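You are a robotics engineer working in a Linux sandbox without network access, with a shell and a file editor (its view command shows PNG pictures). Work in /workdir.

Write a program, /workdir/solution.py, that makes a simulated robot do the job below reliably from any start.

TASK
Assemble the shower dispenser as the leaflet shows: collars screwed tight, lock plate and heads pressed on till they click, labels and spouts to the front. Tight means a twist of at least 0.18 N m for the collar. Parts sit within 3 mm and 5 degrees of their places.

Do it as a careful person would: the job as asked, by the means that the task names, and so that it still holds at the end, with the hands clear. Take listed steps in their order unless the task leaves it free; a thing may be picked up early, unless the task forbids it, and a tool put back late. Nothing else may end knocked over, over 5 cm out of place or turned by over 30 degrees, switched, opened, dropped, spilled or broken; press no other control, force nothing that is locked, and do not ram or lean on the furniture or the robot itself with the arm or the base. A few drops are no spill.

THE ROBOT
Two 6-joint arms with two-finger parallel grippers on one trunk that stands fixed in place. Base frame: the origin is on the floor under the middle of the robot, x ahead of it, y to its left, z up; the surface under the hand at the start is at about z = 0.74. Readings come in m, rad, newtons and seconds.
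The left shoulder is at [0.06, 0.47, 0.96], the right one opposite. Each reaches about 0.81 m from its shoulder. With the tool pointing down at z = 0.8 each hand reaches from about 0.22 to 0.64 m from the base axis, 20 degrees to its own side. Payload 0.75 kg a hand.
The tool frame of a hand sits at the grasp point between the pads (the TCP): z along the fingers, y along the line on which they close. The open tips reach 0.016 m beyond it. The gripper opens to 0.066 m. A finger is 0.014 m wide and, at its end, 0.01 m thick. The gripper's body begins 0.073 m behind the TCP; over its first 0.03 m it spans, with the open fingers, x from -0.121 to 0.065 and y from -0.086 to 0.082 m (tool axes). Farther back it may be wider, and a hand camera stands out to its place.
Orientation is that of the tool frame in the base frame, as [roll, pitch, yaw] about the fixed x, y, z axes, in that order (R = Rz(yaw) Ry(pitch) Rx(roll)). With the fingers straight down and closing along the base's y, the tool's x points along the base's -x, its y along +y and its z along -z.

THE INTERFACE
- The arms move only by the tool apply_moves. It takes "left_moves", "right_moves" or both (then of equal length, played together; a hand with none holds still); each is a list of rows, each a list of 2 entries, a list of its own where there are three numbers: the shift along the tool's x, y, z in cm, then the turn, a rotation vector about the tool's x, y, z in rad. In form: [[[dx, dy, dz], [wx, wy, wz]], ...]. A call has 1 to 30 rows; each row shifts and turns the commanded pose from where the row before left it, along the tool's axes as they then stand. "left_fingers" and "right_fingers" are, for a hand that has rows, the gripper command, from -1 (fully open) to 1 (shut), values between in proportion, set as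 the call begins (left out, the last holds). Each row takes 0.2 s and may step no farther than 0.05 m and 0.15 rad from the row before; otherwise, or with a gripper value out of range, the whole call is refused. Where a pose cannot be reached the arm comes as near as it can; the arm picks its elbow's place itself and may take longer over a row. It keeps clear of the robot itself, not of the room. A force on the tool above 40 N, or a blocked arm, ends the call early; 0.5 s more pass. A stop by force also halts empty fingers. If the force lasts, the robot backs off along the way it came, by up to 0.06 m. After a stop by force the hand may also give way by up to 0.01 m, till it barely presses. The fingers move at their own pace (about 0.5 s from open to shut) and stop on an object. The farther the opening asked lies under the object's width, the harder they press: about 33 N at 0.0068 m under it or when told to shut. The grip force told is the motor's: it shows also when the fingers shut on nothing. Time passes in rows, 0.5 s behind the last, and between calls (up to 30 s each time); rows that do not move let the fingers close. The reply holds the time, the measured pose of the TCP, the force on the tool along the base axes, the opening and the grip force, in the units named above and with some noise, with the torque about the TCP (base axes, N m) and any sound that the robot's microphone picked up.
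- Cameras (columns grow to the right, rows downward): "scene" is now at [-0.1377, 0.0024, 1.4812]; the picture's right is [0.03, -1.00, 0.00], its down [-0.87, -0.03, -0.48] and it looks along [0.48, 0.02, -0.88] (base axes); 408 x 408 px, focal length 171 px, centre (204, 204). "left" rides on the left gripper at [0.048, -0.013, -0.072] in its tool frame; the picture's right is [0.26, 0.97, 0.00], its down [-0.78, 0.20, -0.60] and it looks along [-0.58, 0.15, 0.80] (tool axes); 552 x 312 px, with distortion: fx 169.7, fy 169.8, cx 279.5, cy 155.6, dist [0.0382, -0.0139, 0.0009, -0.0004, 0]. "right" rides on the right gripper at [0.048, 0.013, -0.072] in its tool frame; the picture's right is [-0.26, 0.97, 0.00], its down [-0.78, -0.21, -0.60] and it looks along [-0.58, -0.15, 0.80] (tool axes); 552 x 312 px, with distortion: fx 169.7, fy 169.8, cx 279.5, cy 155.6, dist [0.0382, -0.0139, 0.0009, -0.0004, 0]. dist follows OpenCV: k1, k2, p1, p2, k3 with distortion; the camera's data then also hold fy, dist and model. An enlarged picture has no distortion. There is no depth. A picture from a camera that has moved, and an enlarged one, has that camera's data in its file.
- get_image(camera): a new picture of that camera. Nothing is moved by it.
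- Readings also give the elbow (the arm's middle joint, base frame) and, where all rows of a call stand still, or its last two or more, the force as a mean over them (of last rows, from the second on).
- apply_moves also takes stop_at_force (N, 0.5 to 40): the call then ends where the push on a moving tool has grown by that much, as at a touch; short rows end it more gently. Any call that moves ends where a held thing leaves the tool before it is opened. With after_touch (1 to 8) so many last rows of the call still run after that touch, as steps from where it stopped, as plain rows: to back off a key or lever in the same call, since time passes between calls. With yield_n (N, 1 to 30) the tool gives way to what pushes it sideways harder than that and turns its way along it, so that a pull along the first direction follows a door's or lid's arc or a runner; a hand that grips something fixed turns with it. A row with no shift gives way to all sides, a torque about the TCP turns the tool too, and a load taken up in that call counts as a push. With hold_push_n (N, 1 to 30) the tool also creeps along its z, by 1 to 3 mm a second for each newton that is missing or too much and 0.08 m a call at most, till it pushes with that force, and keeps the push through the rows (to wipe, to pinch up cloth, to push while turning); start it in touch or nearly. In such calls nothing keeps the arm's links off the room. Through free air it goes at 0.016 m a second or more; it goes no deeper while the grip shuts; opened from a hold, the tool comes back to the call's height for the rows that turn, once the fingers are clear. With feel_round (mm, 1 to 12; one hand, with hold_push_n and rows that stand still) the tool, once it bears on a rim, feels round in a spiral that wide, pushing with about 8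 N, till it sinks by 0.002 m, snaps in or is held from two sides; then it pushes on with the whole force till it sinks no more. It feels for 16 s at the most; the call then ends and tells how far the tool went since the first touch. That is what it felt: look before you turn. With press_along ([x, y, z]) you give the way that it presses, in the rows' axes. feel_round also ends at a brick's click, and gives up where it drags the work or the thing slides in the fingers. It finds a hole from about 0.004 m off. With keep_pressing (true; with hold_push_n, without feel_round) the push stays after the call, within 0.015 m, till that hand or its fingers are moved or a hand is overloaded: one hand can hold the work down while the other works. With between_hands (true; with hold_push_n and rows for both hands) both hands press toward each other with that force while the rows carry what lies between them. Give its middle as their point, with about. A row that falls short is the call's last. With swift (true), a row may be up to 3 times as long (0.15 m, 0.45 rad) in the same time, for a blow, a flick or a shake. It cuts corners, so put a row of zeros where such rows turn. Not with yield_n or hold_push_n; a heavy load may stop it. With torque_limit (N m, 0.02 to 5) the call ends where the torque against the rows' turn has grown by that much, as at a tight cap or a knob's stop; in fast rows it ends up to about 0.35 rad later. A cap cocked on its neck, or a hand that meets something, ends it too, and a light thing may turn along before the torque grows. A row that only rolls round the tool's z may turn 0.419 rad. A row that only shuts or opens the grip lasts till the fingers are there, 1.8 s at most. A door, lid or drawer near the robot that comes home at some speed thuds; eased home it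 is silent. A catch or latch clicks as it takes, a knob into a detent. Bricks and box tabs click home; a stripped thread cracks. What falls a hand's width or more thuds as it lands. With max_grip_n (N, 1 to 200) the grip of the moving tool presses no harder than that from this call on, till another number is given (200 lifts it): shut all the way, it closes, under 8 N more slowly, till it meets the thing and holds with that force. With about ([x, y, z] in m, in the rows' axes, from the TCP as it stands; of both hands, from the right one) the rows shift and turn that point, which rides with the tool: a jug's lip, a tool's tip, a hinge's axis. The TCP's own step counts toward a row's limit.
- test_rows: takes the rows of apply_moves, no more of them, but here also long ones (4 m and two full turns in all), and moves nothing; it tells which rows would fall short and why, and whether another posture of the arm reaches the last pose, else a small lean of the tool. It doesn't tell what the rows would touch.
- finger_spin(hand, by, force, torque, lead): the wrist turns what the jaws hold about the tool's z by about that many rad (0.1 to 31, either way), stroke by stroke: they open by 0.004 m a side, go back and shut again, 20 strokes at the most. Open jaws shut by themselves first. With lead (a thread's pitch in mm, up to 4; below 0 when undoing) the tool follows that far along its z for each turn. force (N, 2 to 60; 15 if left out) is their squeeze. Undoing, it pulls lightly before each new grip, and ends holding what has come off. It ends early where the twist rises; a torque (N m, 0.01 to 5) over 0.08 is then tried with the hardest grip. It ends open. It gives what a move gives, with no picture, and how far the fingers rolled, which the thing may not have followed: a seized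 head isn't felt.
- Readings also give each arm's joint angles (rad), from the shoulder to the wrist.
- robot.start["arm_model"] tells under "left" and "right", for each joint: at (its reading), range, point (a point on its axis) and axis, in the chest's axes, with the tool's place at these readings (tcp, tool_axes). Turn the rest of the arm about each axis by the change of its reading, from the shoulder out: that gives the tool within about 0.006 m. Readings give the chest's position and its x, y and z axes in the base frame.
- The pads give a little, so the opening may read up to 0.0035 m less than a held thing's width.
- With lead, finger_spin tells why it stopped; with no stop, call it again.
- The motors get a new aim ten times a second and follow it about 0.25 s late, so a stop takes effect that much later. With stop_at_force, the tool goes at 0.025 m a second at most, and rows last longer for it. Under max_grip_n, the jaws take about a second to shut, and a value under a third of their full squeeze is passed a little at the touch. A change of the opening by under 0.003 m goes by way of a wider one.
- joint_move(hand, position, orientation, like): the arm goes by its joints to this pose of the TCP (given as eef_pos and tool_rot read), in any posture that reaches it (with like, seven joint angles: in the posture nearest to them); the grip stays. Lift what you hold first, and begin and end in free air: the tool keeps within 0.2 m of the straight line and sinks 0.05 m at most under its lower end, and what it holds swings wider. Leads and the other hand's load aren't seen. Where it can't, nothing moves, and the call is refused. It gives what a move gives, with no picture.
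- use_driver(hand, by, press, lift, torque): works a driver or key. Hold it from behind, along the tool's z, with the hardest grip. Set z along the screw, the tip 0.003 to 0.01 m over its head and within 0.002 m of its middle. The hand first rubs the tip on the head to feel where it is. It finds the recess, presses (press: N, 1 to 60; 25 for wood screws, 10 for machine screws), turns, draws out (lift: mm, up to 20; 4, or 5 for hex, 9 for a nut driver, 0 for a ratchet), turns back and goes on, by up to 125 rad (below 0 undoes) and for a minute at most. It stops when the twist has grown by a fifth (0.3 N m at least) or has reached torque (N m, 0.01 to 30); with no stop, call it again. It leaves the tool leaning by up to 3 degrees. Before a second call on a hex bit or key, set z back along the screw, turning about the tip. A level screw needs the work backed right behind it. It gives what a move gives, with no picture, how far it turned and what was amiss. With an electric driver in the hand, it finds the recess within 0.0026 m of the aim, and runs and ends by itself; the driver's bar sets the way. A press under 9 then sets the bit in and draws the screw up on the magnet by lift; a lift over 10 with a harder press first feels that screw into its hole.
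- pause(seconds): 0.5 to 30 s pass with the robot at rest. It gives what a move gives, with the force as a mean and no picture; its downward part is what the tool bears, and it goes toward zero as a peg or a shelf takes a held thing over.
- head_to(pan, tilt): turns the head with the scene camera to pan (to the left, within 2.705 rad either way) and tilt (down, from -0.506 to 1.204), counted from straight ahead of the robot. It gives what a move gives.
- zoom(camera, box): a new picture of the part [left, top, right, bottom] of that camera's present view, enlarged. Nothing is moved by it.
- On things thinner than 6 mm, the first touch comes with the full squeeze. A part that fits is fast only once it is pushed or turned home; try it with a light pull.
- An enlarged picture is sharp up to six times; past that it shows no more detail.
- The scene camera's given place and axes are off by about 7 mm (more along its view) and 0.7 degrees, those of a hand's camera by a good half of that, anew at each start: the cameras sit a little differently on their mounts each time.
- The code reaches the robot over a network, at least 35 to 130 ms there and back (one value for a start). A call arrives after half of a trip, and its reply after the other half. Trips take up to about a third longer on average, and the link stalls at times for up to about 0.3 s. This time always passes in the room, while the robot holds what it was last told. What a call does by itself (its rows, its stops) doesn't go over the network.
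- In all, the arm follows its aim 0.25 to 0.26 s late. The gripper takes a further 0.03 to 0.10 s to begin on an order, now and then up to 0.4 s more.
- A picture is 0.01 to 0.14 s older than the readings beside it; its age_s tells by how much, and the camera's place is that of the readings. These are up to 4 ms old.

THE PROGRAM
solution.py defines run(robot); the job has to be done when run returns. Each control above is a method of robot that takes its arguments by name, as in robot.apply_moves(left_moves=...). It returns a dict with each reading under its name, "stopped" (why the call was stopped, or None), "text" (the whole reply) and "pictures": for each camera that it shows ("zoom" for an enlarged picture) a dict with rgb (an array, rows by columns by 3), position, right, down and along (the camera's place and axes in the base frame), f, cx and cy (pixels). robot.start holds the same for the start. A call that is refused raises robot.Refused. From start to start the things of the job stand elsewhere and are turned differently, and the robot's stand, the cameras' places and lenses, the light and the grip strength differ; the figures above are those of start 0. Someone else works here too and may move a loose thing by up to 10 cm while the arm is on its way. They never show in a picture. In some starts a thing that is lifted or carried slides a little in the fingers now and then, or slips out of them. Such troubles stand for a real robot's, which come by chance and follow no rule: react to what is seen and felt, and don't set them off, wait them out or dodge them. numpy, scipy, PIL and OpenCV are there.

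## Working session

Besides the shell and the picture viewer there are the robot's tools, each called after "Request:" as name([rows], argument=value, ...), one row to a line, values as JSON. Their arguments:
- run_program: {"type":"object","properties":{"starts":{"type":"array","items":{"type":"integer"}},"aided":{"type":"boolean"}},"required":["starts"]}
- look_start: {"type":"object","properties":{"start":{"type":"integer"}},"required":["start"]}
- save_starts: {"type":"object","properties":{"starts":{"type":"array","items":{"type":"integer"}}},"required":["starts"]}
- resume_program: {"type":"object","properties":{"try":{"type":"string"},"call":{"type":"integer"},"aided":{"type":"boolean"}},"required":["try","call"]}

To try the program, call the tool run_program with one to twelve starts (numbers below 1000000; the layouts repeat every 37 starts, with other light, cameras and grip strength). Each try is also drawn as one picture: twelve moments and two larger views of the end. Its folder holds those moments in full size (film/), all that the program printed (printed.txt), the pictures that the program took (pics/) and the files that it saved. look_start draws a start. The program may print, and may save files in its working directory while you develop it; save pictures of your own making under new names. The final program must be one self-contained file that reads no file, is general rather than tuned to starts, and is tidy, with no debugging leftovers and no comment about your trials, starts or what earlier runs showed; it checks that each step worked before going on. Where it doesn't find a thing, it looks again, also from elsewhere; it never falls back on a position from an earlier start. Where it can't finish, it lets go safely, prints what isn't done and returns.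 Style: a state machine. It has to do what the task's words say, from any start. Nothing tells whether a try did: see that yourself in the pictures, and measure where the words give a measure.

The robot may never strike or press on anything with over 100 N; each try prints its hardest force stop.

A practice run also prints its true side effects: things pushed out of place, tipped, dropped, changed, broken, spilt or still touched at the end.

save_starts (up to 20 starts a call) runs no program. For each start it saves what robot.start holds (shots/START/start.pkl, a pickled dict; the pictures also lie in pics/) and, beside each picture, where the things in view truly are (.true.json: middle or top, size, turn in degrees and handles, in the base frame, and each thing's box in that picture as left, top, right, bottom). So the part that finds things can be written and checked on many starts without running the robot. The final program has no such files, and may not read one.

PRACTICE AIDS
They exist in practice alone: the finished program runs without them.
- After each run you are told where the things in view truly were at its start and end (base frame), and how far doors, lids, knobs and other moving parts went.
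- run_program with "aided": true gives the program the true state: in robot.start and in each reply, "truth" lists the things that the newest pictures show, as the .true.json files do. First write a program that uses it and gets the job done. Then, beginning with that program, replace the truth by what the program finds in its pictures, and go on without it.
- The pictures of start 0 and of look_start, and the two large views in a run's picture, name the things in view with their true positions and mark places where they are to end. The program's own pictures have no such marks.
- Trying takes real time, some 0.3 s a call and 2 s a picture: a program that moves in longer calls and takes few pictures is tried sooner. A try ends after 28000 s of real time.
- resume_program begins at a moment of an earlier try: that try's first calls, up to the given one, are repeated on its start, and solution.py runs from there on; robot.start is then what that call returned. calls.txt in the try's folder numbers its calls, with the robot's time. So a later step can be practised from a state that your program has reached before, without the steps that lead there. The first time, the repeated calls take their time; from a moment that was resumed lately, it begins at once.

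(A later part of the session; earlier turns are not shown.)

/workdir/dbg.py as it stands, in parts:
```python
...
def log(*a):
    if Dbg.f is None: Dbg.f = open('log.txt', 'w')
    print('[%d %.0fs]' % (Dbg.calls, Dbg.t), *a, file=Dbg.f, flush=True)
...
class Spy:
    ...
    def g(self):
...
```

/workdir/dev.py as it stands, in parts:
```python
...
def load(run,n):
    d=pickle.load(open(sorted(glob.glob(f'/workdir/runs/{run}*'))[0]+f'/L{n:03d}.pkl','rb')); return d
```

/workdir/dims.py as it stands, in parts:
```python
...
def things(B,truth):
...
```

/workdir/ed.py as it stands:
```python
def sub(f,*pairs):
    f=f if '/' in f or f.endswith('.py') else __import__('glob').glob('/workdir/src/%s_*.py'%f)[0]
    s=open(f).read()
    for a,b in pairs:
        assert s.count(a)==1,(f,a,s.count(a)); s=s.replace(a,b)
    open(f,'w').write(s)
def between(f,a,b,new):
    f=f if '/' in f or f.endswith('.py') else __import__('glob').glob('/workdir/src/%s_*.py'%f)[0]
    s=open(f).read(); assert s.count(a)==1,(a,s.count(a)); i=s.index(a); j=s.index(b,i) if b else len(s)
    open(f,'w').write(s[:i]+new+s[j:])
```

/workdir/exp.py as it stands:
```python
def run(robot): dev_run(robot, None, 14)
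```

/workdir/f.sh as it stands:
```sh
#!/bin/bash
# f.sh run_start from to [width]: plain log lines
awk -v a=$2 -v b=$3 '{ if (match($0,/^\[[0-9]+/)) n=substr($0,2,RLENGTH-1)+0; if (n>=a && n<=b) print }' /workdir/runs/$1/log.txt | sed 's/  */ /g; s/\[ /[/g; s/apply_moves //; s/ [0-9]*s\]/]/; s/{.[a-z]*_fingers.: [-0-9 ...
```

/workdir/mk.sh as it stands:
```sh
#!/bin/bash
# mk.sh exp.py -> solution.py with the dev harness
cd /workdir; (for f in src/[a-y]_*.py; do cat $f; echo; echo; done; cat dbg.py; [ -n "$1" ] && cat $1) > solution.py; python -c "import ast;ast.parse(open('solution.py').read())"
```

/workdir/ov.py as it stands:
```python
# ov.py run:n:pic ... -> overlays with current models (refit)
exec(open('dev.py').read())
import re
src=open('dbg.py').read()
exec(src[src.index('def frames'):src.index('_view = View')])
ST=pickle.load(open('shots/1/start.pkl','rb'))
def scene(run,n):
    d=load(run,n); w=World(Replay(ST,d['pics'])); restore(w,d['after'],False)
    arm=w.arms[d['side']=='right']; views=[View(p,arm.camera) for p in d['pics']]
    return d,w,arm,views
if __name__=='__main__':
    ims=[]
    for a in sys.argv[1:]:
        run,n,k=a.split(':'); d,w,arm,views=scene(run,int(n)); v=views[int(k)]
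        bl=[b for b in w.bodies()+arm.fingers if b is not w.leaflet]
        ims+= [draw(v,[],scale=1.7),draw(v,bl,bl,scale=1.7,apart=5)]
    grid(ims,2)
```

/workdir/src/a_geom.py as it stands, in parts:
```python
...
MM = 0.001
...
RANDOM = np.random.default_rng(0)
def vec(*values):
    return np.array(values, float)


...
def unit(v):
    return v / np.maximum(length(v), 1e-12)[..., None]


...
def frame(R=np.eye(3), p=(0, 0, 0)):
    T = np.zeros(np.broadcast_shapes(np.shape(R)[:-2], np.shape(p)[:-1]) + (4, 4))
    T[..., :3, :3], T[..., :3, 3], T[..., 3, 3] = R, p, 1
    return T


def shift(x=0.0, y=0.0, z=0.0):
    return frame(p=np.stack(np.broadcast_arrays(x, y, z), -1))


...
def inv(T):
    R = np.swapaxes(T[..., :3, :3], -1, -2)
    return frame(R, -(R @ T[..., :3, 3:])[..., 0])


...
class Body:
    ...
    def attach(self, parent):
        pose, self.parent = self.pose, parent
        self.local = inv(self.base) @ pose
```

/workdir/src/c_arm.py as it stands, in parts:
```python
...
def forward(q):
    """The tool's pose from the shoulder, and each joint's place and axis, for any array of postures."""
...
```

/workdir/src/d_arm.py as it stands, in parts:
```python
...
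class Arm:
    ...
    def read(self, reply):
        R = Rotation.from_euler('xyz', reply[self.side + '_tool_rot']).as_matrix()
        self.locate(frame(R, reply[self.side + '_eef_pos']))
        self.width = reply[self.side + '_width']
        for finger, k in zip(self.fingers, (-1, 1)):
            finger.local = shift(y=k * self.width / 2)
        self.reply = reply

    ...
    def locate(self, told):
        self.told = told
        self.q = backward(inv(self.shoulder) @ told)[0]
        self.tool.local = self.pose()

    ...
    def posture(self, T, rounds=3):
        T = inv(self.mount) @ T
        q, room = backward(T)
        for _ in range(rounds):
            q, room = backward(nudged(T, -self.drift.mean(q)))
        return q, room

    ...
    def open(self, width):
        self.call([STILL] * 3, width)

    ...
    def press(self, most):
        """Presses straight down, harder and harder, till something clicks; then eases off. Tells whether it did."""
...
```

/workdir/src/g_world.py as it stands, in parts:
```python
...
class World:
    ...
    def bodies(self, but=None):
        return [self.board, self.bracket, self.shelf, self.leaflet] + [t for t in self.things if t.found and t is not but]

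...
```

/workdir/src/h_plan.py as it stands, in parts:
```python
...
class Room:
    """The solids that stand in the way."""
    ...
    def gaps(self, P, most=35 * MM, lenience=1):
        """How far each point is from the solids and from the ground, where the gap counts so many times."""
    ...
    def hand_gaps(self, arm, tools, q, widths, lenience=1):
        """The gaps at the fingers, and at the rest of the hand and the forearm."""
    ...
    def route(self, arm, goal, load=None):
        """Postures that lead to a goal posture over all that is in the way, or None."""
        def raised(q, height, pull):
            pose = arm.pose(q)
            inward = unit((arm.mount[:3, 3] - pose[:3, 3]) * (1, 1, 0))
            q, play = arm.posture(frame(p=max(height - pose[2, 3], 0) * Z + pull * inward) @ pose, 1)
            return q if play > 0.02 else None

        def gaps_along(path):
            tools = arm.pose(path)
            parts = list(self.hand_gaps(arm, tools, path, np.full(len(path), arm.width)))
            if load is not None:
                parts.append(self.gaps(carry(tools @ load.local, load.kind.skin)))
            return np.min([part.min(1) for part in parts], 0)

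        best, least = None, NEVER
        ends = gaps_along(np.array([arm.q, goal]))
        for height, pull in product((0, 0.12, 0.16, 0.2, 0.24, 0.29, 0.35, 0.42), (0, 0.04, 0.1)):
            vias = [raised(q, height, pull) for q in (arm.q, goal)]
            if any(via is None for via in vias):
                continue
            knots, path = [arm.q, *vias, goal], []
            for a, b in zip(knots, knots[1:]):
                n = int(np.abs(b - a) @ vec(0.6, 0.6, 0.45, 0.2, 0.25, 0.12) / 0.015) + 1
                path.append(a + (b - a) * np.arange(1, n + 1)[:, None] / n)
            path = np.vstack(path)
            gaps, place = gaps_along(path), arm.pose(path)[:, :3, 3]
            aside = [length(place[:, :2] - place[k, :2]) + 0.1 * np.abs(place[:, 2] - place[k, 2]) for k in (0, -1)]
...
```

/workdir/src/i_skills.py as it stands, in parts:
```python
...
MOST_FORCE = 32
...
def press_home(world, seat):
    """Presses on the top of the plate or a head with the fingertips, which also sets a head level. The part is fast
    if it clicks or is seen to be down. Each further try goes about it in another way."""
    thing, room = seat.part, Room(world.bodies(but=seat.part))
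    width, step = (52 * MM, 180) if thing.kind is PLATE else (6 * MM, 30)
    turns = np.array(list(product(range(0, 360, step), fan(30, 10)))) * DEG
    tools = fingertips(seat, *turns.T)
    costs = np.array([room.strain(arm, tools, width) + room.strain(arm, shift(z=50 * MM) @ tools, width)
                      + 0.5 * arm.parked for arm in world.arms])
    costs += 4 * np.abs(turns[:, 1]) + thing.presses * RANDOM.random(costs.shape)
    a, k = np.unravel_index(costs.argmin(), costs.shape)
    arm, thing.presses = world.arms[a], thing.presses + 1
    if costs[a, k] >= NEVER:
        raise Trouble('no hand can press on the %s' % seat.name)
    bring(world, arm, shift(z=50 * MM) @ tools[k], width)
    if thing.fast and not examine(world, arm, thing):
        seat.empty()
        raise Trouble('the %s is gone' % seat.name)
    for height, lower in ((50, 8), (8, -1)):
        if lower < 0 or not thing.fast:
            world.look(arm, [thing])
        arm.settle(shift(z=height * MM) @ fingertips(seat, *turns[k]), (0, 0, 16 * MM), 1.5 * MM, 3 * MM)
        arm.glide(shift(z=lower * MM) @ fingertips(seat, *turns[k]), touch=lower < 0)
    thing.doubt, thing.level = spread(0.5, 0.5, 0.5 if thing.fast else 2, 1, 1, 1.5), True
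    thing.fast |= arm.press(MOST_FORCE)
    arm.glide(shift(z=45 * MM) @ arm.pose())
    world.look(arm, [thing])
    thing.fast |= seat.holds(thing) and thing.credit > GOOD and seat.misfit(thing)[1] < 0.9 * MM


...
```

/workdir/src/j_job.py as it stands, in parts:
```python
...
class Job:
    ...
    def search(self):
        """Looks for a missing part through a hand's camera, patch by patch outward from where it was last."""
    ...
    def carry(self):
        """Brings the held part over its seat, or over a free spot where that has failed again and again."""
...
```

```bash
cd /workdir; F() { ./f.sh "$@" | grep -v "^\[[0-9]*\] [lr] [0-9]* F.* g [0-9]* *$"; }; F 035_start44 700 860 190 | grep "settle\|MOVE\|BRACKET\|TROUB\|FAILED\|STATE" | head -60; echo; F 035_start44 860 950 190 | grep "settle\|MOVE\|BRACKET\|TROUB\|FAILED\|STATE\|glide" | head -40
```

```text
[700] settle True [0.8 -1.1 -1.4 -0.7 0.1 0.4] -> [0.1 -0.3 1.1 -0. 0.1 -0.3]
[704] settle False [-0.2 2.1 -0.5 0.3 -0.1 -0.5] -> [-0.2 0.3 0.5 -0.2 0.1 -0.1]
[706] STATE carry plate
[714] settle True [-4.2 3.9 -0.7 0.7 -0.1 -0.1] -> [-0.1 -0.8 -1.2 -0. 0.1 -0.1]
[719] LOOK 96 right FAILED tool [0.6 -37.8 136.6] moved [0.1 0.2 0.3 0.1 0. -0.1] board 0.72 162 br [0.9 -0.4 -0.1]
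[719] TROUBLE Trouble('the right camera does not show the board and the bracket where they were') 
[719] STATE recover plate
[720] STATE survey plate
[730] STATE carry plate
[737] settle True [2. -1.2 0.2 0.5 0.4 -0.2] -> [0. -0.3 0.6 -0.2 -0.1 -0.2]
[745] settle True [-0.2 2.5 0.1 -0.4 0.3 0.5] -> [0.1 -0.2 0.8 -0.1 0. 0.1]
[747] STATE put_in plate
[761] settle False [-0.5 -0.3 -0.4 -2.7 0.3 0.1] -> [0.2 0.6 -0. -0. -0. 0.1]
[764] settle True [0.6 0.8 0.1 -0.2 -0. -0. ] -> [-0.3 -0.2 -0.2 -0.2 0. -0.1]
[778] settle False [-1.7 -2.6 2.4 0.1 -0. 0.2] -> [0.6 -0.2 0.5 -0.2 -0.3 0.3]
[783] settle True [0.7 0.4 0.5 -0.2 -0.3 0.2] -> [-0.1 -0.1 -0.1 0. 0.3 0.1]
[789] settle True [-0.8 -3.5 -0.7 -0.4 0.3 0.7] -> [0.3 0.1 2. -0.2 0.1 0. ]
[797] settle True [0.6 0.7 2. -0. 0.2 -0.2] -> [0.2 0.4 0.7 0.1 -0.1 -0. ]
[810] settle False [-4.5 0.1 1.1 0.6 -0.1 1.4] -> [-1.8 -0.1 -0.7 -0.1 0.2 -0. ]
[819] settle True [-1.7 -0.1 -0.6 -0.1 0.3 -0. ] -> [0.4 -0.3 0.5 0. 0. -0.2]
[829] settle True [0.9 -2. 0.8 0.1 -0.4 -0.2] -> [0.2 -0.1 -1.8 -0. -0.1 0.1]
[839] settle False [1.1 0.6 -1.8 -0.2 -0.1 -0.1] -> [1.4 0.1 0.5 0. -0.1 0. ]
[849] settle False [0.5 -0.4 0.9 0.1 -0.3 0.2] -> [0.6 0.9 0.7 0.1 0.2 -0.3]
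[857] settle True [1.1 1.3 0.8 0.2 0.1 -0.3] -> [0.2 0. 0.1 -0. -0.1 0.1]
[857] TROUBLE Trouble('the plate does not go into its place') 
[857] STATE recover plate
[858] STATE survey plate

[868] STATE carry plate
[875] settle True [-2.9 -2.2 3. 1.7 0.2 -0.1] -> [0.4 -0.8 0. -0.2 -0.1 0. ]
[875] STATE set_down plate
[876] glide True [0.4 -0.8 -7.9 -0.2 -0.1 0. ] -> [0.3 0.6 -3.6 0.2 0.3 0.1]
[877] glide True [0.3 0.6 -8.2 0.2 0.3 0.1] -> [1.8 0.1 -0.4 0.5 0. -0.1]
[878] glide True [1.8 0.1 -8.3 0.5 0. -0.1] -> [1. 0. -1.7 0.4 0.1 -0.1]
[879] glide True [1. 0. -6.2 0.4 0.1 -0.1] -> [1.3 -0.1 -2. 0.4 0.1 -0.2]
[880] glide True [1.3 -0.1 -4. 0.4 0.1 -0.2] -> [1.2 -0.2 -1.4 0.4 0.1 -0.1]
[882] glide True [-0.6 -24.5 37.7 0. 0. 0. ] -> [1.7 -1.1 -1.3 0.3 -0.1 -0.2]
[882] STATE check plate
[884] STATE take 
[884] MOVE cost 2.02 right plate lock plate from [163.3 -140. 27.7] z [0. 0.2 -1. ] x [0. 1. 0.2] to [0. -109.6 113.4] z [0. 0.2 -1. ] x [0. 1. 0.2] w 46.0
[889] settle True [-0. -0.4 -4.3 -0.4 0.3 0.5] -> [-0. -0.4 -4.3 -0.4 0.3 0.5]
[890] glide True [0.1 4.9 -34.8 -0.4 0.3 0.5] -> [-0.3 -0. 0.9 -0.1 0.3 -0. ]
[892] settle True [-0.1 -0.1 1. -0.4 0.2 0.2] -> [-0.1 -0.1 1. -0.4 0.2 0.2]
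[893] glide True [-0.1 2.2 -12.8 -0.4 0.2 0.2] -> [0.8 0.8 1.4 0.2 -0.3 -0.1]
[893] settle True [0.8 0.8 1.4 0.2 -0.3 -0.1] -> [0.8 0.8 1.4 0.2 -0.3 -0.1]
[895] glide True [0. 0. 30. 0. 0. 0.] -> [1.3 0.1 3.5 0.1 -0.3 -0. ]
[895] STATE carry plate
[902] settle True [-2.2 3.1 2.1 0.5 0. 0.7] -> [-0.3 -0.3 0. -0.2 0.1 -0.2]
[903] glide True [-0.8 -0.3 -33.7 -0.2 0.1 -0.2] -> [-0.4 1.6 -1.7 -0.2 0.5 0.5]
[913] settle False [-1.9 1.7 -3.3 -0.7 0.5 0.5] -> [-0.4 0.8 -0.5 0.2 -0. 0.3]
[923] settle False [-0.3 0.8 -0.6 0.1 -0. 0.3] -> [-1.9 0.3 -0.1 0.3 0.2 0.2]
[927] settle True [-1.8 0.4 -0.3 0.1 0.2 0.1] -> [-0.1 0.2 1.2 0. -0.1 0.2]
[931] settle True [-0.4 0.5 0.6 -0.1 -0.1 0.3] -> [-0.5 -0.1 -1.2 -0.1 0.1 -0.1]
[931] STATE put_in plate
[932] glide True [-0.5 -0.1 -7.8 -0.1 0.1 -0.1] -> [-1.1 -1.9 -2.7 -0.5 0.3 0.2]
[933] glide True [-1.1 -1.9 -7. -0.5 0.3 0.2] -> [-2. -2.7 -6.3 -0.9 0.4 -0.1]
[934] glide True [-2. -2.7 -8.3 -0.9 0.4 -0.1] -> [-2.4 -3.1 -8.2 -1. 0.7 -0.2]
[935] glide True [0. 0. 3. 0. 0. 0.] -> [-0.4 0.2 0.9 0.4 0. 0. ]
[943] settle True [-1.9 -3.8 0.1 -1.6 0.4 -0.6] -> [-0.2 -0.3 -0.7 -0.2 0.2 0.1]
[946] glide True [0.1 0.4 -7.5 -0.3 0.1 0.3] -> [-1.4 1. -1.3 -0. 0.3 -0.4]
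[947] glide True [-1.4 1. -8. -0. 0.3 -0.4] -> [-0.8 0.2 -1.2 -0.1 0.1 -0.1]
[948] glide True [-0.8 0.2 -5.8 -0.1 0.1 -0.1] -> [-0.5 -0.8 -1.1 -0.2 0.1 -0.3]
[949] glide True [-0.5 -0.8 -4.2 -0.2 0.1 -0.3] -> [-0.2 0.3 -0. 0.3 0. -0.3]
```

```bash
cd /workdir; cat > t48.py <<'E'
import re,glob,sys
for f in sorted(sum([glob.glob('runs/%s_*/log.txt'%r) for r in sys.argv[1:]],[])):
    out=[];cur=None
    for l in open(f):
        m=re.search(r'STATE (\w+) ?(.*)',l)
        if m:
            if cur: out.append('%s%d'%tuple(cur))
            cur=[m[2].split()[-1][:2],1] if m[1]=='put_in' else None
        elif cur and re.search(r'glide \w+ \[ *-?0\. +-?0\. +\d+\.\d? +-?0\. +-?0\. +-?0\. ?\]',l): cur[1]+=1
        elif cur and 'feel_round' in l: cur[0]+='f'
    print(f[5:-8],' '.join(out))
E
python t48.py 032 033 034 035;  F() { ./f.sh "$@" | grep -v "^\[[0-9]*\] [lr] [0-9]* F.* g [0-9]* *$"; }; F 035_start49 945 985 220 | cut -c1-220 | head -40; F 035_start89 95 135 220 | head -40
```

```text
032_start114 bo1 bo2 bo2 pu1 pu1 pu2 co1 co1 co1 pl2 he1 he1 he1
032_start135 bo1 bo3 bo1 pu1 pu1 pu1 co1 co1 co1 pl2 hef1 he1
032_start139 bo2 bo1 bo1 pu1 pu1 pu1 co1 co1 co1 pl1 he1 he1 heffff5
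032_start162 bo2 bo3 bo1 pu1 pu1 pu1 co1 co1 co1 pl6 pl1 he1 hef1 he1
033_start172 bo1 bo1 bo1 pu1 pu1 pu1 co1 co1 co1 pl1 he1 he1
033_start76 bo2 bo3 bo1 pu1 pu1 pu1 co1 co1 co1 pl1 hef1 he1
033_start82 bo2 bo1 bo1 pu1 pu1 pu1 co1 co1 co1 pl1 he1 hef1 hef1
033_start99 bo1 bo2 bo1 pu1 pu1 pu1 co1 co1 co1 pl1 he1 he1 he1
034_start113 bo1 bo2 bo1 pu1 pu1 pu1 co1 co1 co1 pl1 hef3 heff3
034_start209 bo1 bo1 bo1 pu1 pu1 pu1 co1 co1 co1 pl2 he1 he1 he1
034_start83 bo1 bo1 bo1 pu1 pu1 pu1 co1 co1 co1 pl2 he1 he1 he1
034_start92 bo2 bo1 bo2 pu1 pu1 pu1 co1 co1 co1 pl1 he1 he1 hef1
035_start44 bo2 bo1 bo1 pu1 pu1 pu1 co1 co1 co1 pl6 pl2 he1 he1 he1
035_start49 bo1 bo2 bo1 pu1 pu1 pu1 co1 co1 co1 pl2 he1 he1 hef2
035_start53 bo1 bo1 bo2 pu1 pu1 pu1 co1 co1 co1 pl1 he1 he1 he1
035_start89 bo1 bo1 bo1 pu1 pu1 pu1 co1 co1 co1 pl1 he1 he1 he1
[945] glide True [0. 0.6 -8. 0.2 0. 0. ] -> [-0.1 -0.2 -1.4 -0.1 0.1 0.2]
[946] glide True [-0.1 -0.2 -8. -0.1 0.1 0.2] -> [0.9 -1.2 -0.4 -0.2 -0.2 -0.4]
[947] glide True [0.9 -1.2 -6. -0.2 -0.2 -0.4] -> [-0.2 -0.9 -2.2 -0.4 0. -0.1]
[948] glide True [-0.2 -0.9 -6. -0.4 0. -0.1] -> [-0.8 -0.4 -2. -0.3 0.1 0.1]
[949] glide True [-0.8 -0.4 -2.5 -0.3 0.1 0.1] -> [-1.2 -1.4 -2.4 -0.2 -0. 0.3]
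[951] glide True [4.1 -6.9 44.3 0. 0. 0. ] -> [0.7 -0.6 0. -0.1 -0.4 0. ]
[951] STATE check head
[953] LOOK 129 right tool [-47.4 -217.6 65.6] moved [0.2 0.1 -1.1 -0.3 0.1 0. ] board 0.91 67 br [0.8 -1.5 0. ]
[953] head cr 0.76 c[-58.6 -198.6 10.3] yaw -60.7 lean 0.2 TRUE c[-58. -199. 10.] yaw -61.0 tilt 0 err [-0.6 0.4 0.3] 
[953] STATE take 
[953] MOVE cost 2.31 left head head on the pump in the green bottle from [-51.9 -208.3 21.6] z [0. -0.3 -0.9] x [0. -0.9 0.3] to [-0.4 63.1 157.3] z [0.3 -0.2 -0.9] x [0.8 -0.4 0.3] w 24.5
[956] arrived right [1.2 -0.1 0.9 -0.5 0.5 0.2]
[956] TROUBLE Trouble('no free way for the left hand') 
[956] STATE recover head
[956] STATE survey head
[963] RELOCATED bracket [0.8 0.2 0. -0. 0. 0.1]
[963] SURVEY
[963] STATE take 
[963] MOVE cost 3.22 left head head on the pump in the green bottle from [-51.9 -208.3 21.6] z [0. -0.3 -0.9] x [0. -0.9 0.3] to [0.3 63.3 157.3] z [0.3 -0.2 -0.9] x [0.8 -0.4 0.3] w 24.5
[963] TROUBLE Trouble('no free way for the left hand') 
[963] STATE recover head
[963] STATE survey head
[970] SURVEY
[970] STATE take 
[970] MOVE cost 4.20 left head head on the pump in the green bottle from [-51.9 -208.3 21.6] z [0. -0.3 -0.9] x [0. -0.9 0.3] to [0.7 63.5 157.3] z [0.3 -0.2 -0.9] x [0.8 -0.4 0.3] w 24.5
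[970] TROUBLE Trouble('no free way for the left hand') 
[970] STATE recover head
[970] STATE survey head
[977] SURVEY
[977] True False head cr 0.71 c[-58.7 -197.7 11.1] yaw -60.6 lean 5.8 TRUE c[-58. -199. 10.] yaw -61.0 tilt 0 err [-0.7 1.3 1.1] 
[977] STATE take 
[977] MOVE cost 7.40 right head STAGE from [-50.5 -210.4 22.8] z [-0.1 0.1 -1. ] x [-0.2 1. 0.1] to [-52.2 -277.1 21.9] z [-0.1 -0.1 -1. ] x [-0.7 -0.7 0.2] w 24.5
[980] arrived right [-0.9 -1.4 -1.7 0.2 0.2 -0.1]
[982] LOOK 130 right tool [-42.9 -214.2 68.3] moved [0.7 0.2 -0.4 -0. -0.2 0.1] board 0.90 83 br [2.3 -0.9 0.2]
[982] head cr 0.57 c[-58.7 -198. 10.2] yaw -60.8 lean 0.1 TRUE c[-58. -199. 10.] yaw -61.0 tilt 0 err [-0.7 1. 0.2] 
[983] settle True [-2.6 -2.4 -2.1 3.1 -4.8 -0.4] -> [-0.6 0.5 1.5 0.2 -0.1 0.1]
[984] glide True [-4.7 4.1 -29. 0.2 -0.1 0.1] -> [-1.9 0.4 -0.3 -0. 0.2 0.1]
[95] LOOK 15 left tool [211.1 468. 106.1] moved [-1.6 1.1 1.3 0.8 -0.2 0.2] board 0.66 228 br [-0.2 -0.2 -0.1]
[95] orange bottle cr 0.91 c[209.8 371.9 53.6] yaw -24.5 lean 0.8 TRUE c[210. 373. 53.] yaw 156.0 tilt 0 err [-0.2 -1.1 0.6] 
[95] STATE take 
[95] MOVE cost 2.98 left orange bottle orange bottle from [209.1 369. 108.5] z [0.1 0.3 -0.9] x [0.4 0.9 0.4] to [-0.3 -61.8 116.6] z [-0. -0.3 -0.9] x [-0. -0.9 0.3] w 23.8
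[96] arrived left [1.2 4.9 0.5 -0.2 -0.1 0.6]
[98] LOOK 16 left tool [200. 346.6 165. ] moved [0.4 1.9 0.9 0.1 -0.2 -0.3] board 0.79 305 br [0.1 -0.2 -0.2]
[98] orange bottle cr 0.89 c[209.8 372.9 54. ] yaw 155.6 lean 0.4 TRUE c[210. 373. 53.] yaw 156.0 tilt 0 err [-0.2 -0.1 1. ] 
[100] settle True [1. 4.7 0. -1. 0.2 1. ] -> [-0.7 1.8 -3.2 0.3 0.7 0.2]
[101] glide True [5.6 16.6 -46.2 0.3 0.7 0.2] -> [3.1 0.5 3.6 -0.1 -0.5 -0. ]
[103] LOOK 17 left tool [203.6 365.4 116.3] moved [-0.6 -0.2 -2.1 -0. 0.3 -0.1] board 0.81 214 br [0. 0. -0.1]
[103] orange bottle cr 0.80 c[209.9 373. 53.9] yaw 155.8 lean 0.6 TRUE c[210. 373. 53.] yaw 156.0 tilt 0 err [-0.1 -0. 0.9] 
[104] settle True [3.9 0.9 5.6 -0.1 -0.6 0.3] -> [-0. 0.6 0.4 -0.2 -0.3 -0. ]
[105] glide True [1.9 5.2 -12.7 -0.2 -0.3 -0. ] -> [-0.6 -0.6 -1.5 -0.1 0.2 -0. ]
[106] settle True [-0.6 -0.6 -1.5 -0.1 0.2 -0. ] -> [-0.9 -0.6 -1.2 -0. 0.2 -0.1]
[107] l 4 {'max_grip_n': 200, 'left_fingers': 1.0} F [0.4 -0.4 5.9] M -0.06 w 21.6 g 33 
[108] glide True [0. 0. 30. 0. 0. 0.] -> [-0.8 -1.6 3.5 0.1 -0.3 -0. ]
[108] STATE carry orange bottle
[108] TROUBLE Trouble('no free way for the left hand') 
[108] STATE recover orange bottle
[109] glide True [0. 0. 30. 0. 0. 0.] -> [1. 0.3 0.5 -0. -0.1 0. ]
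[109] STATE survey orange bottle
[112] arrived left [-1. 0.6 1.9 -0.1 0.5 0.2]
[119] SURVEY
[119] True True orange bottle cr 0.80 c[-179.7 599.8 314.5] yaw -70.9 lean 21.7 TRUE c[-181. 600. 314.] yaw -71.0 tilt 22 err [1.3 -0.2 0.5] [0. -1. -3. -2.]
[119] True False head cr 0.72 c[176.5 -350.8 8.1] yaw -159.2 lean 26.5 TRUE c[176. -351. 8.] yaw -164.0 tilt 24 err [0.5 0.2 0.1] 
[119] STATE carry orange bottle
[119] TROUBLE Trouble('no free way for the left hand') 
[119] STATE recover orange bottle
[120] glide True [0. 0. 30. 0. 0. 0.] -> [3.2 -0.1 -0.2 0.3 -0.3 -0.3]
[120] STATE survey orange bottle
[121] arrived left [-0.4 0.6 -0.1 -0.2 0.2 -0. ]
[128] SURVEY
[128] True True orange bottle cr 0.80 c[-180.7 599.9 316.4] yaw -70.7 lean 21.4 TRUE c[-181. 601. 316.] yaw -71.0 tilt 22 err [0.3 -1.1 0.4] [0. -1. -3. -2.]
[128] True False head cr 0.72 c[176.5 -350.8 8.1] yaw -159.2 lean 26.5 TRUE c[176. -351. 8.] yaw -164.0 tilt 24 err [0.5 0.2 0.1] 
[128] STATE carry orange bottle
[131] arrived left [-0.1 -3.7 1.5 -0.7 0.2 0.2]
[133] LOOK 18 left tool [7.5 321.7 132. ] moved [-1.3 -1.3 -0.1 0.3 -0.2 -0.2] board 0.82 323 br [0.5 -0.2 -0.1]
[133] orange bottle cr 0.61 c[10.1 323.2 75.9] yaw 119.7 lean 1.0 TRUE c[10. 323. 75.] yaw 120.0 tilt 1 err [0.1 0.2 0.9] inhand [-35.6 0.3 103.9 19.6 -0. -53.8]
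[134] settle True [-0.7 -4. 1.4 -0.8 0.6 0.3] -> [-0.3 -0.4 1.5 -0.1 -0.2 0.2]
[134] STATE set_down orange bottle
```

```bash
cd /workdir; cat > t49.py <<'E'
exec(open('ov.py').read().split("if __name__")[0])
def tool(p,z,x):
    z=unit(vec(*z)); x=unit(vec(*x)-z*(z@vec(*x))); return frame(np.c_[x,np.cross(z,x),z],vec(*p)*MM)
def probe(w,arm,goal,load):
    room=Room(w.bodies(but=load)); q,play=arm.posture(goal); print('goal q',q,'play',play,'from',arm.q)
    print('route',room.route(arm,q,load) is not None)
    for h in (0,.12,.16,.2,.24,.29,.35):
        s=''
        for pull in (0,.04,.1):
            vs=[]
            for qq in (arm.q,q):
                pose=arm.pose(qq); inward=unit((arm.mount[:3,3]-pose[:3,3])*(1,1,0))
                v,p=arm.posture(frame(p=max(h-pose[2,3],0)*Z+pull*inward)@pose,1); vs.append((v,p))
            kn=[arm.q,vs[0][0],vs[1][0],q]; g=[]
            for a,b in zip(kn,kn[1:]):
                path=np.linspace(a,b,40); T=arm.pose(path); parts=list(room.hand_gaps(arm,T,path,np.full(40,arm.width)))
                if load is not None: parts.append(room.gaps(carry(T@load.local,load.kind.skin)))
                g.append([round(p.min()*1e3) for p in parts])
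            s+=' | play %.2f %.2f %s'%(vs[0][1],vs[1][1],g)
        print(h,s)
d,w,arm,views=scene('035_start49',129); arm=w.arms[0]; arm.locate(arm.shoulder@forward(arm.parking)[0])
probe(w,arm,tool((-51.9,-208.3,21.6),(0,-.3,-.94),(0,-.94,.3))@shift(z=-.045),None)
d,w,arm,views=scene('035_start89',17); t=w.things[2]; t.attach(arm.tool); arm.width=.0216; arm.locate(shift(z=.03)@arm.told)
probe(w,arm,shift(z=.048)@w.steps[0][2].pose@inv(t.local),t)
E
python t49.py
```

```text
goal q [-1.14  0.93  0.94 -0.15  1.   -2.65] play 0.32594898272704986 from [ 0.67 -0.57  1.89 -0.    1.82  0.32]
route False
0  | play 0.30 0.33 [[35, 35], [-1, 2], [24, 8]] | play 0.24 0.36 [[35, 35], [-7, -4], [2, 3]] | play 0.12 0.40 [[35, 35], [-8, -1], [2, -3]]
0.12  | play 0.30 0.30 [[35, 35], [14, 15], [24, -1]] | play 0.24 0.33 [[35, 35], [4, 15], [22, 2]] | play 0.12 0.37 [[35, 35], [-3, 22], [6, 2]]
0.16  | play 0.30 0.29 [[35, 35], [32, 35], [24, 1]] | play 0.24 0.32 [[35, 35], [25, 35], [23, 2]] | play 0.12 0.35 [[35, 35], [11, 35], [16, 0]]
0.2  | play 0.30 0.27 [[35, 35], [35, 35], [24, 2]] | play 0.24 0.30 [[35, 35], [35, 35], [23, -1]] | play 0.12 0.33 [[35, 35], [32, 35], [23, 4]]
0.24  | play 0.30 -0.04 [[35, 35], [35, 35], [24, 4]] | play 0.24 0.28 [[35, 35], [35, 35], [24, -2]] | play 0.12 0.31 [[35, 35], [35, 35], [24, 3]]
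0.29  | play 0.30 -0.16 [[35, 35], [35, 35], [24, 4]] | play 0.24 0.26 [[35, 35], [35, 35], [24, -1]] | play 0.12 0.29 [[35, 35], [35, 35], [24, 0]]
0.35  | play 0.30 -0.16 [[35, 35], [35, 35], [24, 4]] | play 0.24 -0.16 [[35, 35], [35, 35], [24, 3]] | play 0.12 0.26 [[35, 35], [35, 35], [24, -3]]
goal q [-0.94  0.95  0.54 -0.19  1.41 -2.51] play 0.17748307749631353 from [-0.33  0.79  0.93  0.34  1.46  1.6 ]
route True
0  | play 0.58 0.18 [[35, 35, 18], [0, 35, -8], [35, 35, 16]] | play 0.79 0.52 [[35, 35, 11], [4, 35, -22], [35, 35, -18]] | play 0.91 0.57 [[35, 35, 11], [25, 35, -21], [35, 35, -23]]
0.12  | play 0.58 0.18 [[35, 35, 18], [0, 35, -8], [35, 35, 16]] | play 0.79 0.52 [[35, 35, 11], [4, 35, -22], [35, 35, -18]] | play 0.91 0.57 [[35, 35, 11], [25, 35, -21], [35, 35, -23]]
0.16  | play 0.55 0.18 [[35, 35, 18], [9, 35, -8], [35, 35, 16]] | play 0.75 0.52 [[35, 35, 11], [15, 35, -21], [35, 35, -18]] | play 0.88 0.57 [[35, 35, 11], [29, 35, -21], [35, 35, -23]]
0.2  | play 0.43 -0.05 [[35, 35, 18], [35, 35, -8], [35, 35, 16]] | play 0.65 0.50 [[35, 35, 11], [35, 35, -20], [35, 35, -15]] | play 0.77 0.55 [[35, 35, 11], [35, 35, -19], [35, 35, -21]]
0.24  | play 0.25 -0.16 [[35, 35, 18], [35, 35, 3], [35, 35, 11]] | play 0.53 0.41 [[35, 35, 11], [35, 35, -1], [35, 35, -2]] | play 0.66 0.53 [[35, 35, 11], [35, 35, 3], [35, 35, -9]]
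0.29  | play -0.16 -0.16 [[35, 35, 18], [35, 35, 27], [35, 35, 10]] | play 0.36 0.07 [[35, 35, 12], [35, 35, 35], [35, 35, 6]] | play 0.51 0.49 [[35, 35, 11], [35, 35, 35], [35, 35, -3]]
0.35  | play -0.16 -0.16 [[35, 35, 18], [35, 35, 35], [35, 35, 9]] | play -0.16 -0.16 [[35, 35, 18], [35, 35, 35], [35, 35, 8]] | play 0.30 0.41 [[35, 35, 11], [35, 35, 35], [35, 35, 3]]
```

```bash
cd /workdir; cat > e1.py <<'E'
from ed import *
sub('h',('''        """Postures that lead to a goal posture over all that is in the way, or None."""
        def raised(q, height, pull):
''','''        """Postures that lead to a goal posture over all that is in the way, or None. The tool rises at one end and
        sinks at the other; where that leaves little room, it does so aslant."""
        def raised(q, height, pull, aslant):
'''),('frame(p=max(height - pose[2, 3], 0) * Z + pull * inward) @ pose, 1)','frame(p=max(height - pose[2, 3], 0) * Z + pull * inward + aslant) @ pose, 1)'),
('''        for height, pull in product((0, 0.12, 0.16, 0.2, 0.24, 0.29, 0.35, 0.42), (0, 0.04, 0.1)):
            vias = [raised(q, height, pull) for q in (arm.q, goal)]
''','''        for slant, height, pull in product([0] + [0.05] * 10, (0, 0.12, 0.16, 0.2, 0.24, 0.29, 0.35, 0.42), (0, 0.04, 0.1)):
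            if slant and least < 6:
                break
            vias = [raised(q, height, pull, RANDOM.normal(0, slant, 3) * RANDOM.choice((0.1, 1, 1))) for q in (arm.q, goal)]
'''))
sub('i',('''    for height, lower in ((50, 8), (8, -1)):
''','''    clicks = arm.clicks
    for height, lower in ((50, 8), (8, -1)):
'''),('''    thing.fast |= arm.press(MOST_FORCE)
''','''    thing.fast |= arm.clicks > clicks or arm.press(MOST_FORCE)
'''))
E
python e1.py; ./mk.sh exp.py; cat > t50.py <<'E'
exec(open('t49.py').read().split("def probe")[0])
def probe(w,arm,goal,load):
    room=Room(w.bodies(but=load)); q,play=arm.posture(goal)
    for _ in range(4):
        t0=time.time(); path=room.route(arm,q,load)
        if path is None: print(None); continue
        T=arm.pose(path); parts=list(room.hand_gaps(arm,T,path,np.full(len(path),arm.width)))
        if load is not None: parts.append(room.gaps(carry(T@load.local,load.kind.skin)))
        print(len(path),[round(p.min()*1e3) for p in parts],'%.1fs'%(time.time()-t0))
exec(open('t49.py').read().split("        print(h,s)\n")[1])
E
python t50.py;  F() { ./f.sh "$@" | grep -v "^\[[0-9]*\] [lr] [0-9]* F.* g [0-9]* *$"; }; ./f.sh 035_start53 214 226 200 | head -40
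```

```text
225 [24, 7] 3.7s
274 [23, 7] 3.8s
272 [22, 8] 3.7s
238 [13, 8] 3.8s
121 [35, 35, 7] 2.9s
121 [35, 35, 7] 2.9s
160 [35, 35, 13] 3.0s
121 [35, 35, 13] 2.9s
[214] l 5 F [3.1 -0.4 4.2] M -0.02 w 28.5 g 0 
[214] glide True [1.7 0.8 -28.9 -0.1 0.5 0.5] -> [-2.7 3.3 0.5 0.1 0.2 -0. ]
[216] LOOK 31 left tool [173.1 296.1 129.7] moved [0.6 0.1 -0.2 -0.3 0.4 -0. ] board 0.76 186 br [-0.1 -0.1 -0.1]
[216] pump cr 0.69 c[169.9 299.2 67.1] yaw 0.0 lean 0.5 TRUE c[170. 300. 66.] yaw 0.0 tilt 0 err [-0.1 -0.8 1.1] 
[217] l 1 F [16.9 -5.4 -2. ] M 0.04 w 28.5 g 0 
[217] settle True [-2.9 3.3 0.4 0.7 -0.4 0. ] -> [0.3 0.7 1.3 0.3 -0.5 0.1]
[218] l 3 F [2.1 -1.2 4.3] M 0.01 w 28.5 g 0 
[218] glide True [0.4 0.8 -12.7 0.3 -0.5 0.1] -> [1.4 -1.3 -1.7 -0. 0.2 0.3]
[219] l 1 F [-13.6 5. 0.4] M 0.00 w 28.5 g 0 
[220] l 1 F [-14.3 5.1 0. ] M -0.06 w 28.5 g 0 
[221] l 1 F [16.2 -5. -3.5] M -0.07 w 28.5 g 0 
[221] settle False [1.4 -1.3 -1.7 -0. 0.2 0.3] -> [-1.2 0.8 1.1 0.2 -0. -0.1]
[222] l 4 {'max_grip_n': 200, 'left_fingers': 1.0} F [-0.8 0.7 -1.1] M -0.04 w 10.8 g 33 stopped in row 1 (left hand): the force on the tool passed its limit at 40 N (the readings are from after the s
[223] l 14 F [1.4 -0.5 -6.7] M 0.04 w 11.9 g 0 stops so far: 1, the hardest at 40 N
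[223] glide True [0. 0. 100. 0. 0. 0.] -> [2.1 0.5 4.3 -0.1 -0.5 -0. ]
[223] STATE carry pump
[224] BRACKET [-1. 0. 0.] 0.0
[224] l 9 F [-12.6 9.1 -6.8] M -0.04 w 11.9 g 0 stops so far: 1, the hardest at 40 N
[225] l 9 F [-10.2 16.2 -5.3] M -0.04 w 11.9 g 0 stops so far: 1, the hardest at 40 N
[225] arrived left [0.6 2.8 0. -0.7 0.4 0. ]
```

```bash
cd /workdir; F() { ./f.sh "$@" | grep -v "^\[[0-9]*\] [lr] [0-9]* F.* g [0-9]* *$"; }; F 035_start53 850 915 210 | head -70
```

```text
[850] LOOK 114 right tool [-16.6 1.9 198.7] moved [0.3 0.7 -0.1 -0. -0. -0. ] board 0.78 233 br [0.3 1. -0. ]
[850] head cr 0.75 c[-13.8 0.7 146.7] yaw -0.0 lean 1.3 TRUE c[-14. 0. 146.] yaw 0.0 tilt 2 err [0.2 0.7 0.7] 
[850] STATE fasten 
[850] MISFIT head on the pump in the blue bottle True [0. 0. 0.3]
[850] STATE take 
[850] MOVE cost 3.62 right head head on the pump in the green bottle from [139. -228.1 21. ] z [0.5 -0. -0.9] x [0.9 0. 0.5] to [-2.7 63.5 156.5] z [0.5 0.1 -0.9] x [0.8 0.2 0.5] w 24.5
[851] r 10 F [9.9 11.7 0.8] M -0.07 w 41.2 g 0 stops so far: 1, the hardest at 40 N
[852] r 9 F [1.3 1.8 4.5] M -0.12 w 41.2 g 0 stops so far: 1, the hardest at 40 N
[852] arrived right [1.9 1.8 -2. -0.2 0.2 -0. ]
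[854] RELOCATED head [-4. 2.7 0.4 0.7 -6. 2.1]
[854] LOOK 115 right tool [115.7 -226.3 63.8] moved [-0.3 1.5 1.2 -0.3 -0.4 0.2] board 0.85 258 br [0.3 1. -0. ]
[854] head cr 0.72 c[121.7 -222. 10.2] yaw -11.2 lean 0.0 TRUE c[126. -223. 8.] yaw -14.0 tilt 21 err [-4.3 1. 2.2] 
[854] STATE take 
[854] MOVE cost 3.21 right head head on the pump in the green bottle from [131.8 -224.9 21. ] z [0.5 0. -0.9] x [0.9 0. 0.5] to [-2.7 63.5 156.5] z [0.5 0.1 -0.9] x [0.8 0.2 0.5] w 24.5
[855] r 1 F [8. 8.2 -6.7] M 0.01 w 41.2 g 0 stops so far: 1, the hardest at 40 N
[855] arrived right [0.3 0.2 0.3 0.2 -0.1 0.1]
[857] LOOK 116 right tool [109.5 -225.5 58.7] moved [0.5 0.6 -0.9 0. 0. 0. ] board 0.83 284 br [0.3 1. -0. ]
[857] head cr 0.65 c[121.9 -222.1 10.1] yaw -10.4 lean 0.1 TRUE c[126. -223. 8.] yaw -14.0 tilt 21 err [-4.1 0.9 2.1] 
[857] settle True [0.1 -0.5 1.2 0.3 -0.1 0.8] -> [0.1 -0.5 1.2 0.3 -0.1 0.8]
[858] r 5 F [-6.2 -6.3 5.3] M -0.14 w 41.2 g 0 stops so far: 1, the hardest at 40 N
[858] glide True [15.6 0.3 -25.6 0.3 -0.1 0.8] -> [1.8 -1.4 -0.1 0.1 -0.3 0.2]
[860] LOOK 117 right tool [123.7 -223.8 33.1] moved [0.3 0.1 -0.1 0.2 0.2 0.2] board 0.85 237 br [0.3 1. -0. ]
[860] head cr 0.56 c[121.5 -222.2 10. ] yaw -10.8 lean 0.1 TRUE c[126. -223. 8.] yaw -14.0 tilt 21 err [-4.5 0.8 2. ] 
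[861] r 1 F [1.1 1.4 3.7] M -0.10 w 41.2 g 0 stops so far: 1, the hardest at 40 N
[862] r 1 F [0. -0.5 1.7] M 0.06 w 41.2 g 0 stops so far: 1, the hardest at 40 N
[863] r 1 F [-2. -2.1 -6.8] M 0.06 w 41.2 g 0 stops so far: 1, the hardest at 40 N
[863] settle True [1. -1.6 -0.1 -0.3 -0.5 -0.3] -> [-0.2 0.5 0. 0.1 -0.1 0.2]
[864] r 3 F [-7.6 -6.7 5.8] M -0.11 w 41.2 g 0 stops so far: 1, the hardest at 40 N
[864] glide True [6.8 0.8 -12.1 0.1 -0.1 0.2] -> [0.5 0.5 -0.1 -0.2 -0.1 0.1]
[864] settle True [0.5 0.5 -0.1 -0.2 -0.1 0.1] -> [0.5 0.5 -0.1 -0.2 -0.1 0.1]
[865] r 4 {'max_grip_n': 200, 'right_fingers': 1.0} F [-8.1 -5.5 5.1] M -0.05 w 22.9 g 33 stops so far: 1, the hardest at 40 N
[866] r 5 F [-0.5 -0.2 -8. ] M 0.05 w 22.9 g 33 stops so far: 1, the hardest at 40 N
[866] glide True [0. 0. 30. 0. 0. 0.] -> [-1. -0.4 -0.7 0.3 -0.2 -0.2]
[866] STATE carry head
[867] r 8 F [0.2 -0.2 -7.4] M 0.11 w 22.9 g 34 stops so far: 1, the hardest at 40 N
[868] r 8 F [-7.5 -15.8 -4.4] M -0.02 w 22.9 g 33 stops so far: 1, the hardest at 40 N
[869] r 7 F [-7.6 -25.1 -4.2] M 0.03 w 22.9 g 33 stops so far: 1, the hardest at 40 N
[869] arrived right [-5.1 -0.5 2.6 0.6 0.5 0.1]
[871] LOOK 118 right tool [-25.8 65. 197.7] moved [1. 0.8 1.6 -0.1 0.2 -0.2] board 0.76 157 br [0.3 0.4 0.1]
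[871] pump cr 0.17 c[0.5 64.4 86. ] yaw 14.8 lean 0.2 TRUE c[1. 63. 86.] yaw 17.0 tilt 0 err [-0.5 1.4 0. ] 
[872] r 4 F [-9.1 -26. -4.5] M 0.01 w 22.9 g 33 stops so far: 1, the hardest at 40 N
[872] glide True [23.9 -1.2 1. 0.7 0.2 0.4] -> [-1. 0.1 -0.5 -0.3 -0.2 0.3]
[874] LOOK 119 right tool [-1.8 63.8 197.7] moved [-0.9 0.1 -1.5 0.2 -0.6 0. ] board 0.77 303 br [-0.3 0.5 0. ]
[874] head cr 0.66 c[-12.9 65. 188.6] yaw -0.4 lean 0.8 TRUE c[-9. 65. 188.] yaw -1.0 tilt 18 err [-3.9 -0. 0.6] inhand [-7.1 -0.2 18.1 28.5 -0.3 -49.7]
[874] pump cr 0.00 c[-0.1 64.2 86.1] yaw 14.7 lean 0.1 TRUE c[1. 63. 86.] yaw 17.0 tilt 0 err [-1.1 1.2 0.1] 
[875] r 5 F [8.9 23.7 2.2] M 0.01 w 22.7 g 33 stops so far: 1, the hardest at 40 N
[875] glide True [-0.9 -0.5 -24.9 -0.6 0.6 0.4] -> [0.4 -1. -8.4 -0.5 0.3 0. ]
[875] TROUBLE Trouble('something is in the way of the head') 
[875] STATE recover head
[876] r 5 F [-9. -25.4 -5.3] M 0.00 w 22.6 g 32 stops so far: 1, the hardest at 40 N
[876] glide True [0. 0. 30. 0. 0. 0.] -> [0.1 1.7 6.9 0.5 -0.2 -0.1]
[876] STATE survey head
[877] r 10 F [18.1 19.3 5.9] M 0.05 w 23.0 g 33 stops so far: 1, the hardest at 40 N
[878] r 10 F [16.4 5.2 6.5] M 0.04 w 23.4 g 32 stops so far: 1, the hardest at 40 N
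[879] r 9 F [11. -1.5 5.9] M -0.02 w 23.4 g 33 stops so far: 1, the hardest at 40 N
[880] r 9 F [4.6 -3.2 5.6] M -0.01 w 23.4 g 33 stops so far: 1, the hardest at 40 N
[880] arrived right [-0.5 -1.1 0.9 -0.2 0.6 -0.3]
[887] SURVEY
[887] STATE carry head
[888] r 10 F [-9.4 -0.1 -6.3] M 0.00 w 23.4 g 33 stops so far: 1, the hardest at 40 N
[889] r 10 F [-13.4 -6.5 -6.8] M -0.03 w 23.4 g 33 stops so far: 1, the hardest at 40 N
[890] r 9 F [-12.8 -16.9 -5. ] M -0.02 w 23.4 g 33 stops so far: 1, the hardest at 40 N
[891] r 9 F [-6.2 -20.5 -2.2] M -0.03 w 23.4 g 33 stops so far: 1, the hardest at 40 N
[891] arrived right [-0.2 1.7 6.9 0.6 0.6 -0. ]
[893] LOOK 120 right tool [-30.4 62.2 190.4] moved [1.7 0.3 0.5 0.1 0.3 -0.2] board 0.82 142 br [0.3 0.5 0.3]
[893] pump cr 0.13 c[0.6 64.5 86.1] yaw 14.9 lean 0.2 TRUE c[1. 63. 86.] yaw 17.0 tilt 0 err [-0.4 1.5 0.1] 
[894] r 5 F [-9. -23.6 -3.7] M -0.01 w 23.4 g 33 stops so far: 1, the hardest at 40 N
[894] glide True [28.5 1.4 6.4 0.5 0.3 0.4] -> [-4.1 1.2 -2.1 -0.1 0.1 0.5]
[896] RELOCATED head [6. 0.1 0.3 2.4 17.8 -6.3]
[896] LOOK 121 right tool [4. 62.1 199.2] moved [1.8 -0.3 0.2 0.1 0.4 -0. ] board 0.84 330 br [0.4 0.3 0.2]
```

```bash
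cd /workdir; python ov.py 035_start53:115:1 035_start53:117:1 035_start53:118:1 035_start53:119:1; ./f.sh 035_start53 0 30 200 | grep head
```

```text
[3] head_to r 0 {'pan': 0, 'tilt': 0.9} F [4.4 -4. 4.7] M -0.03 w 66.0 g 0 
[14] True False head cr 0.69 c[146.4 -334.8 22.3] yaw -1.2 lean 0.5 TRUE c[146. -335. 22.] yaw 0.0 tilt 0 err [0.4 0.2 0.3] 
[14] True False head cr 0.67 c[146.5 -274.6 22.2] yaw -1.7 lean 0.5 TRUE c[146. -275. 22.] yaw 0.0 tilt 0 err [0.5 0.4 0.2] 
[14] True False head cr 0.57 c[128.7 -225.4 10.4] yaw -13.7 lean 3.8 TRUE c[129. -226. 10.] yaw -14.0 tilt 0 err [-0.3 0.6 0.4] 
```

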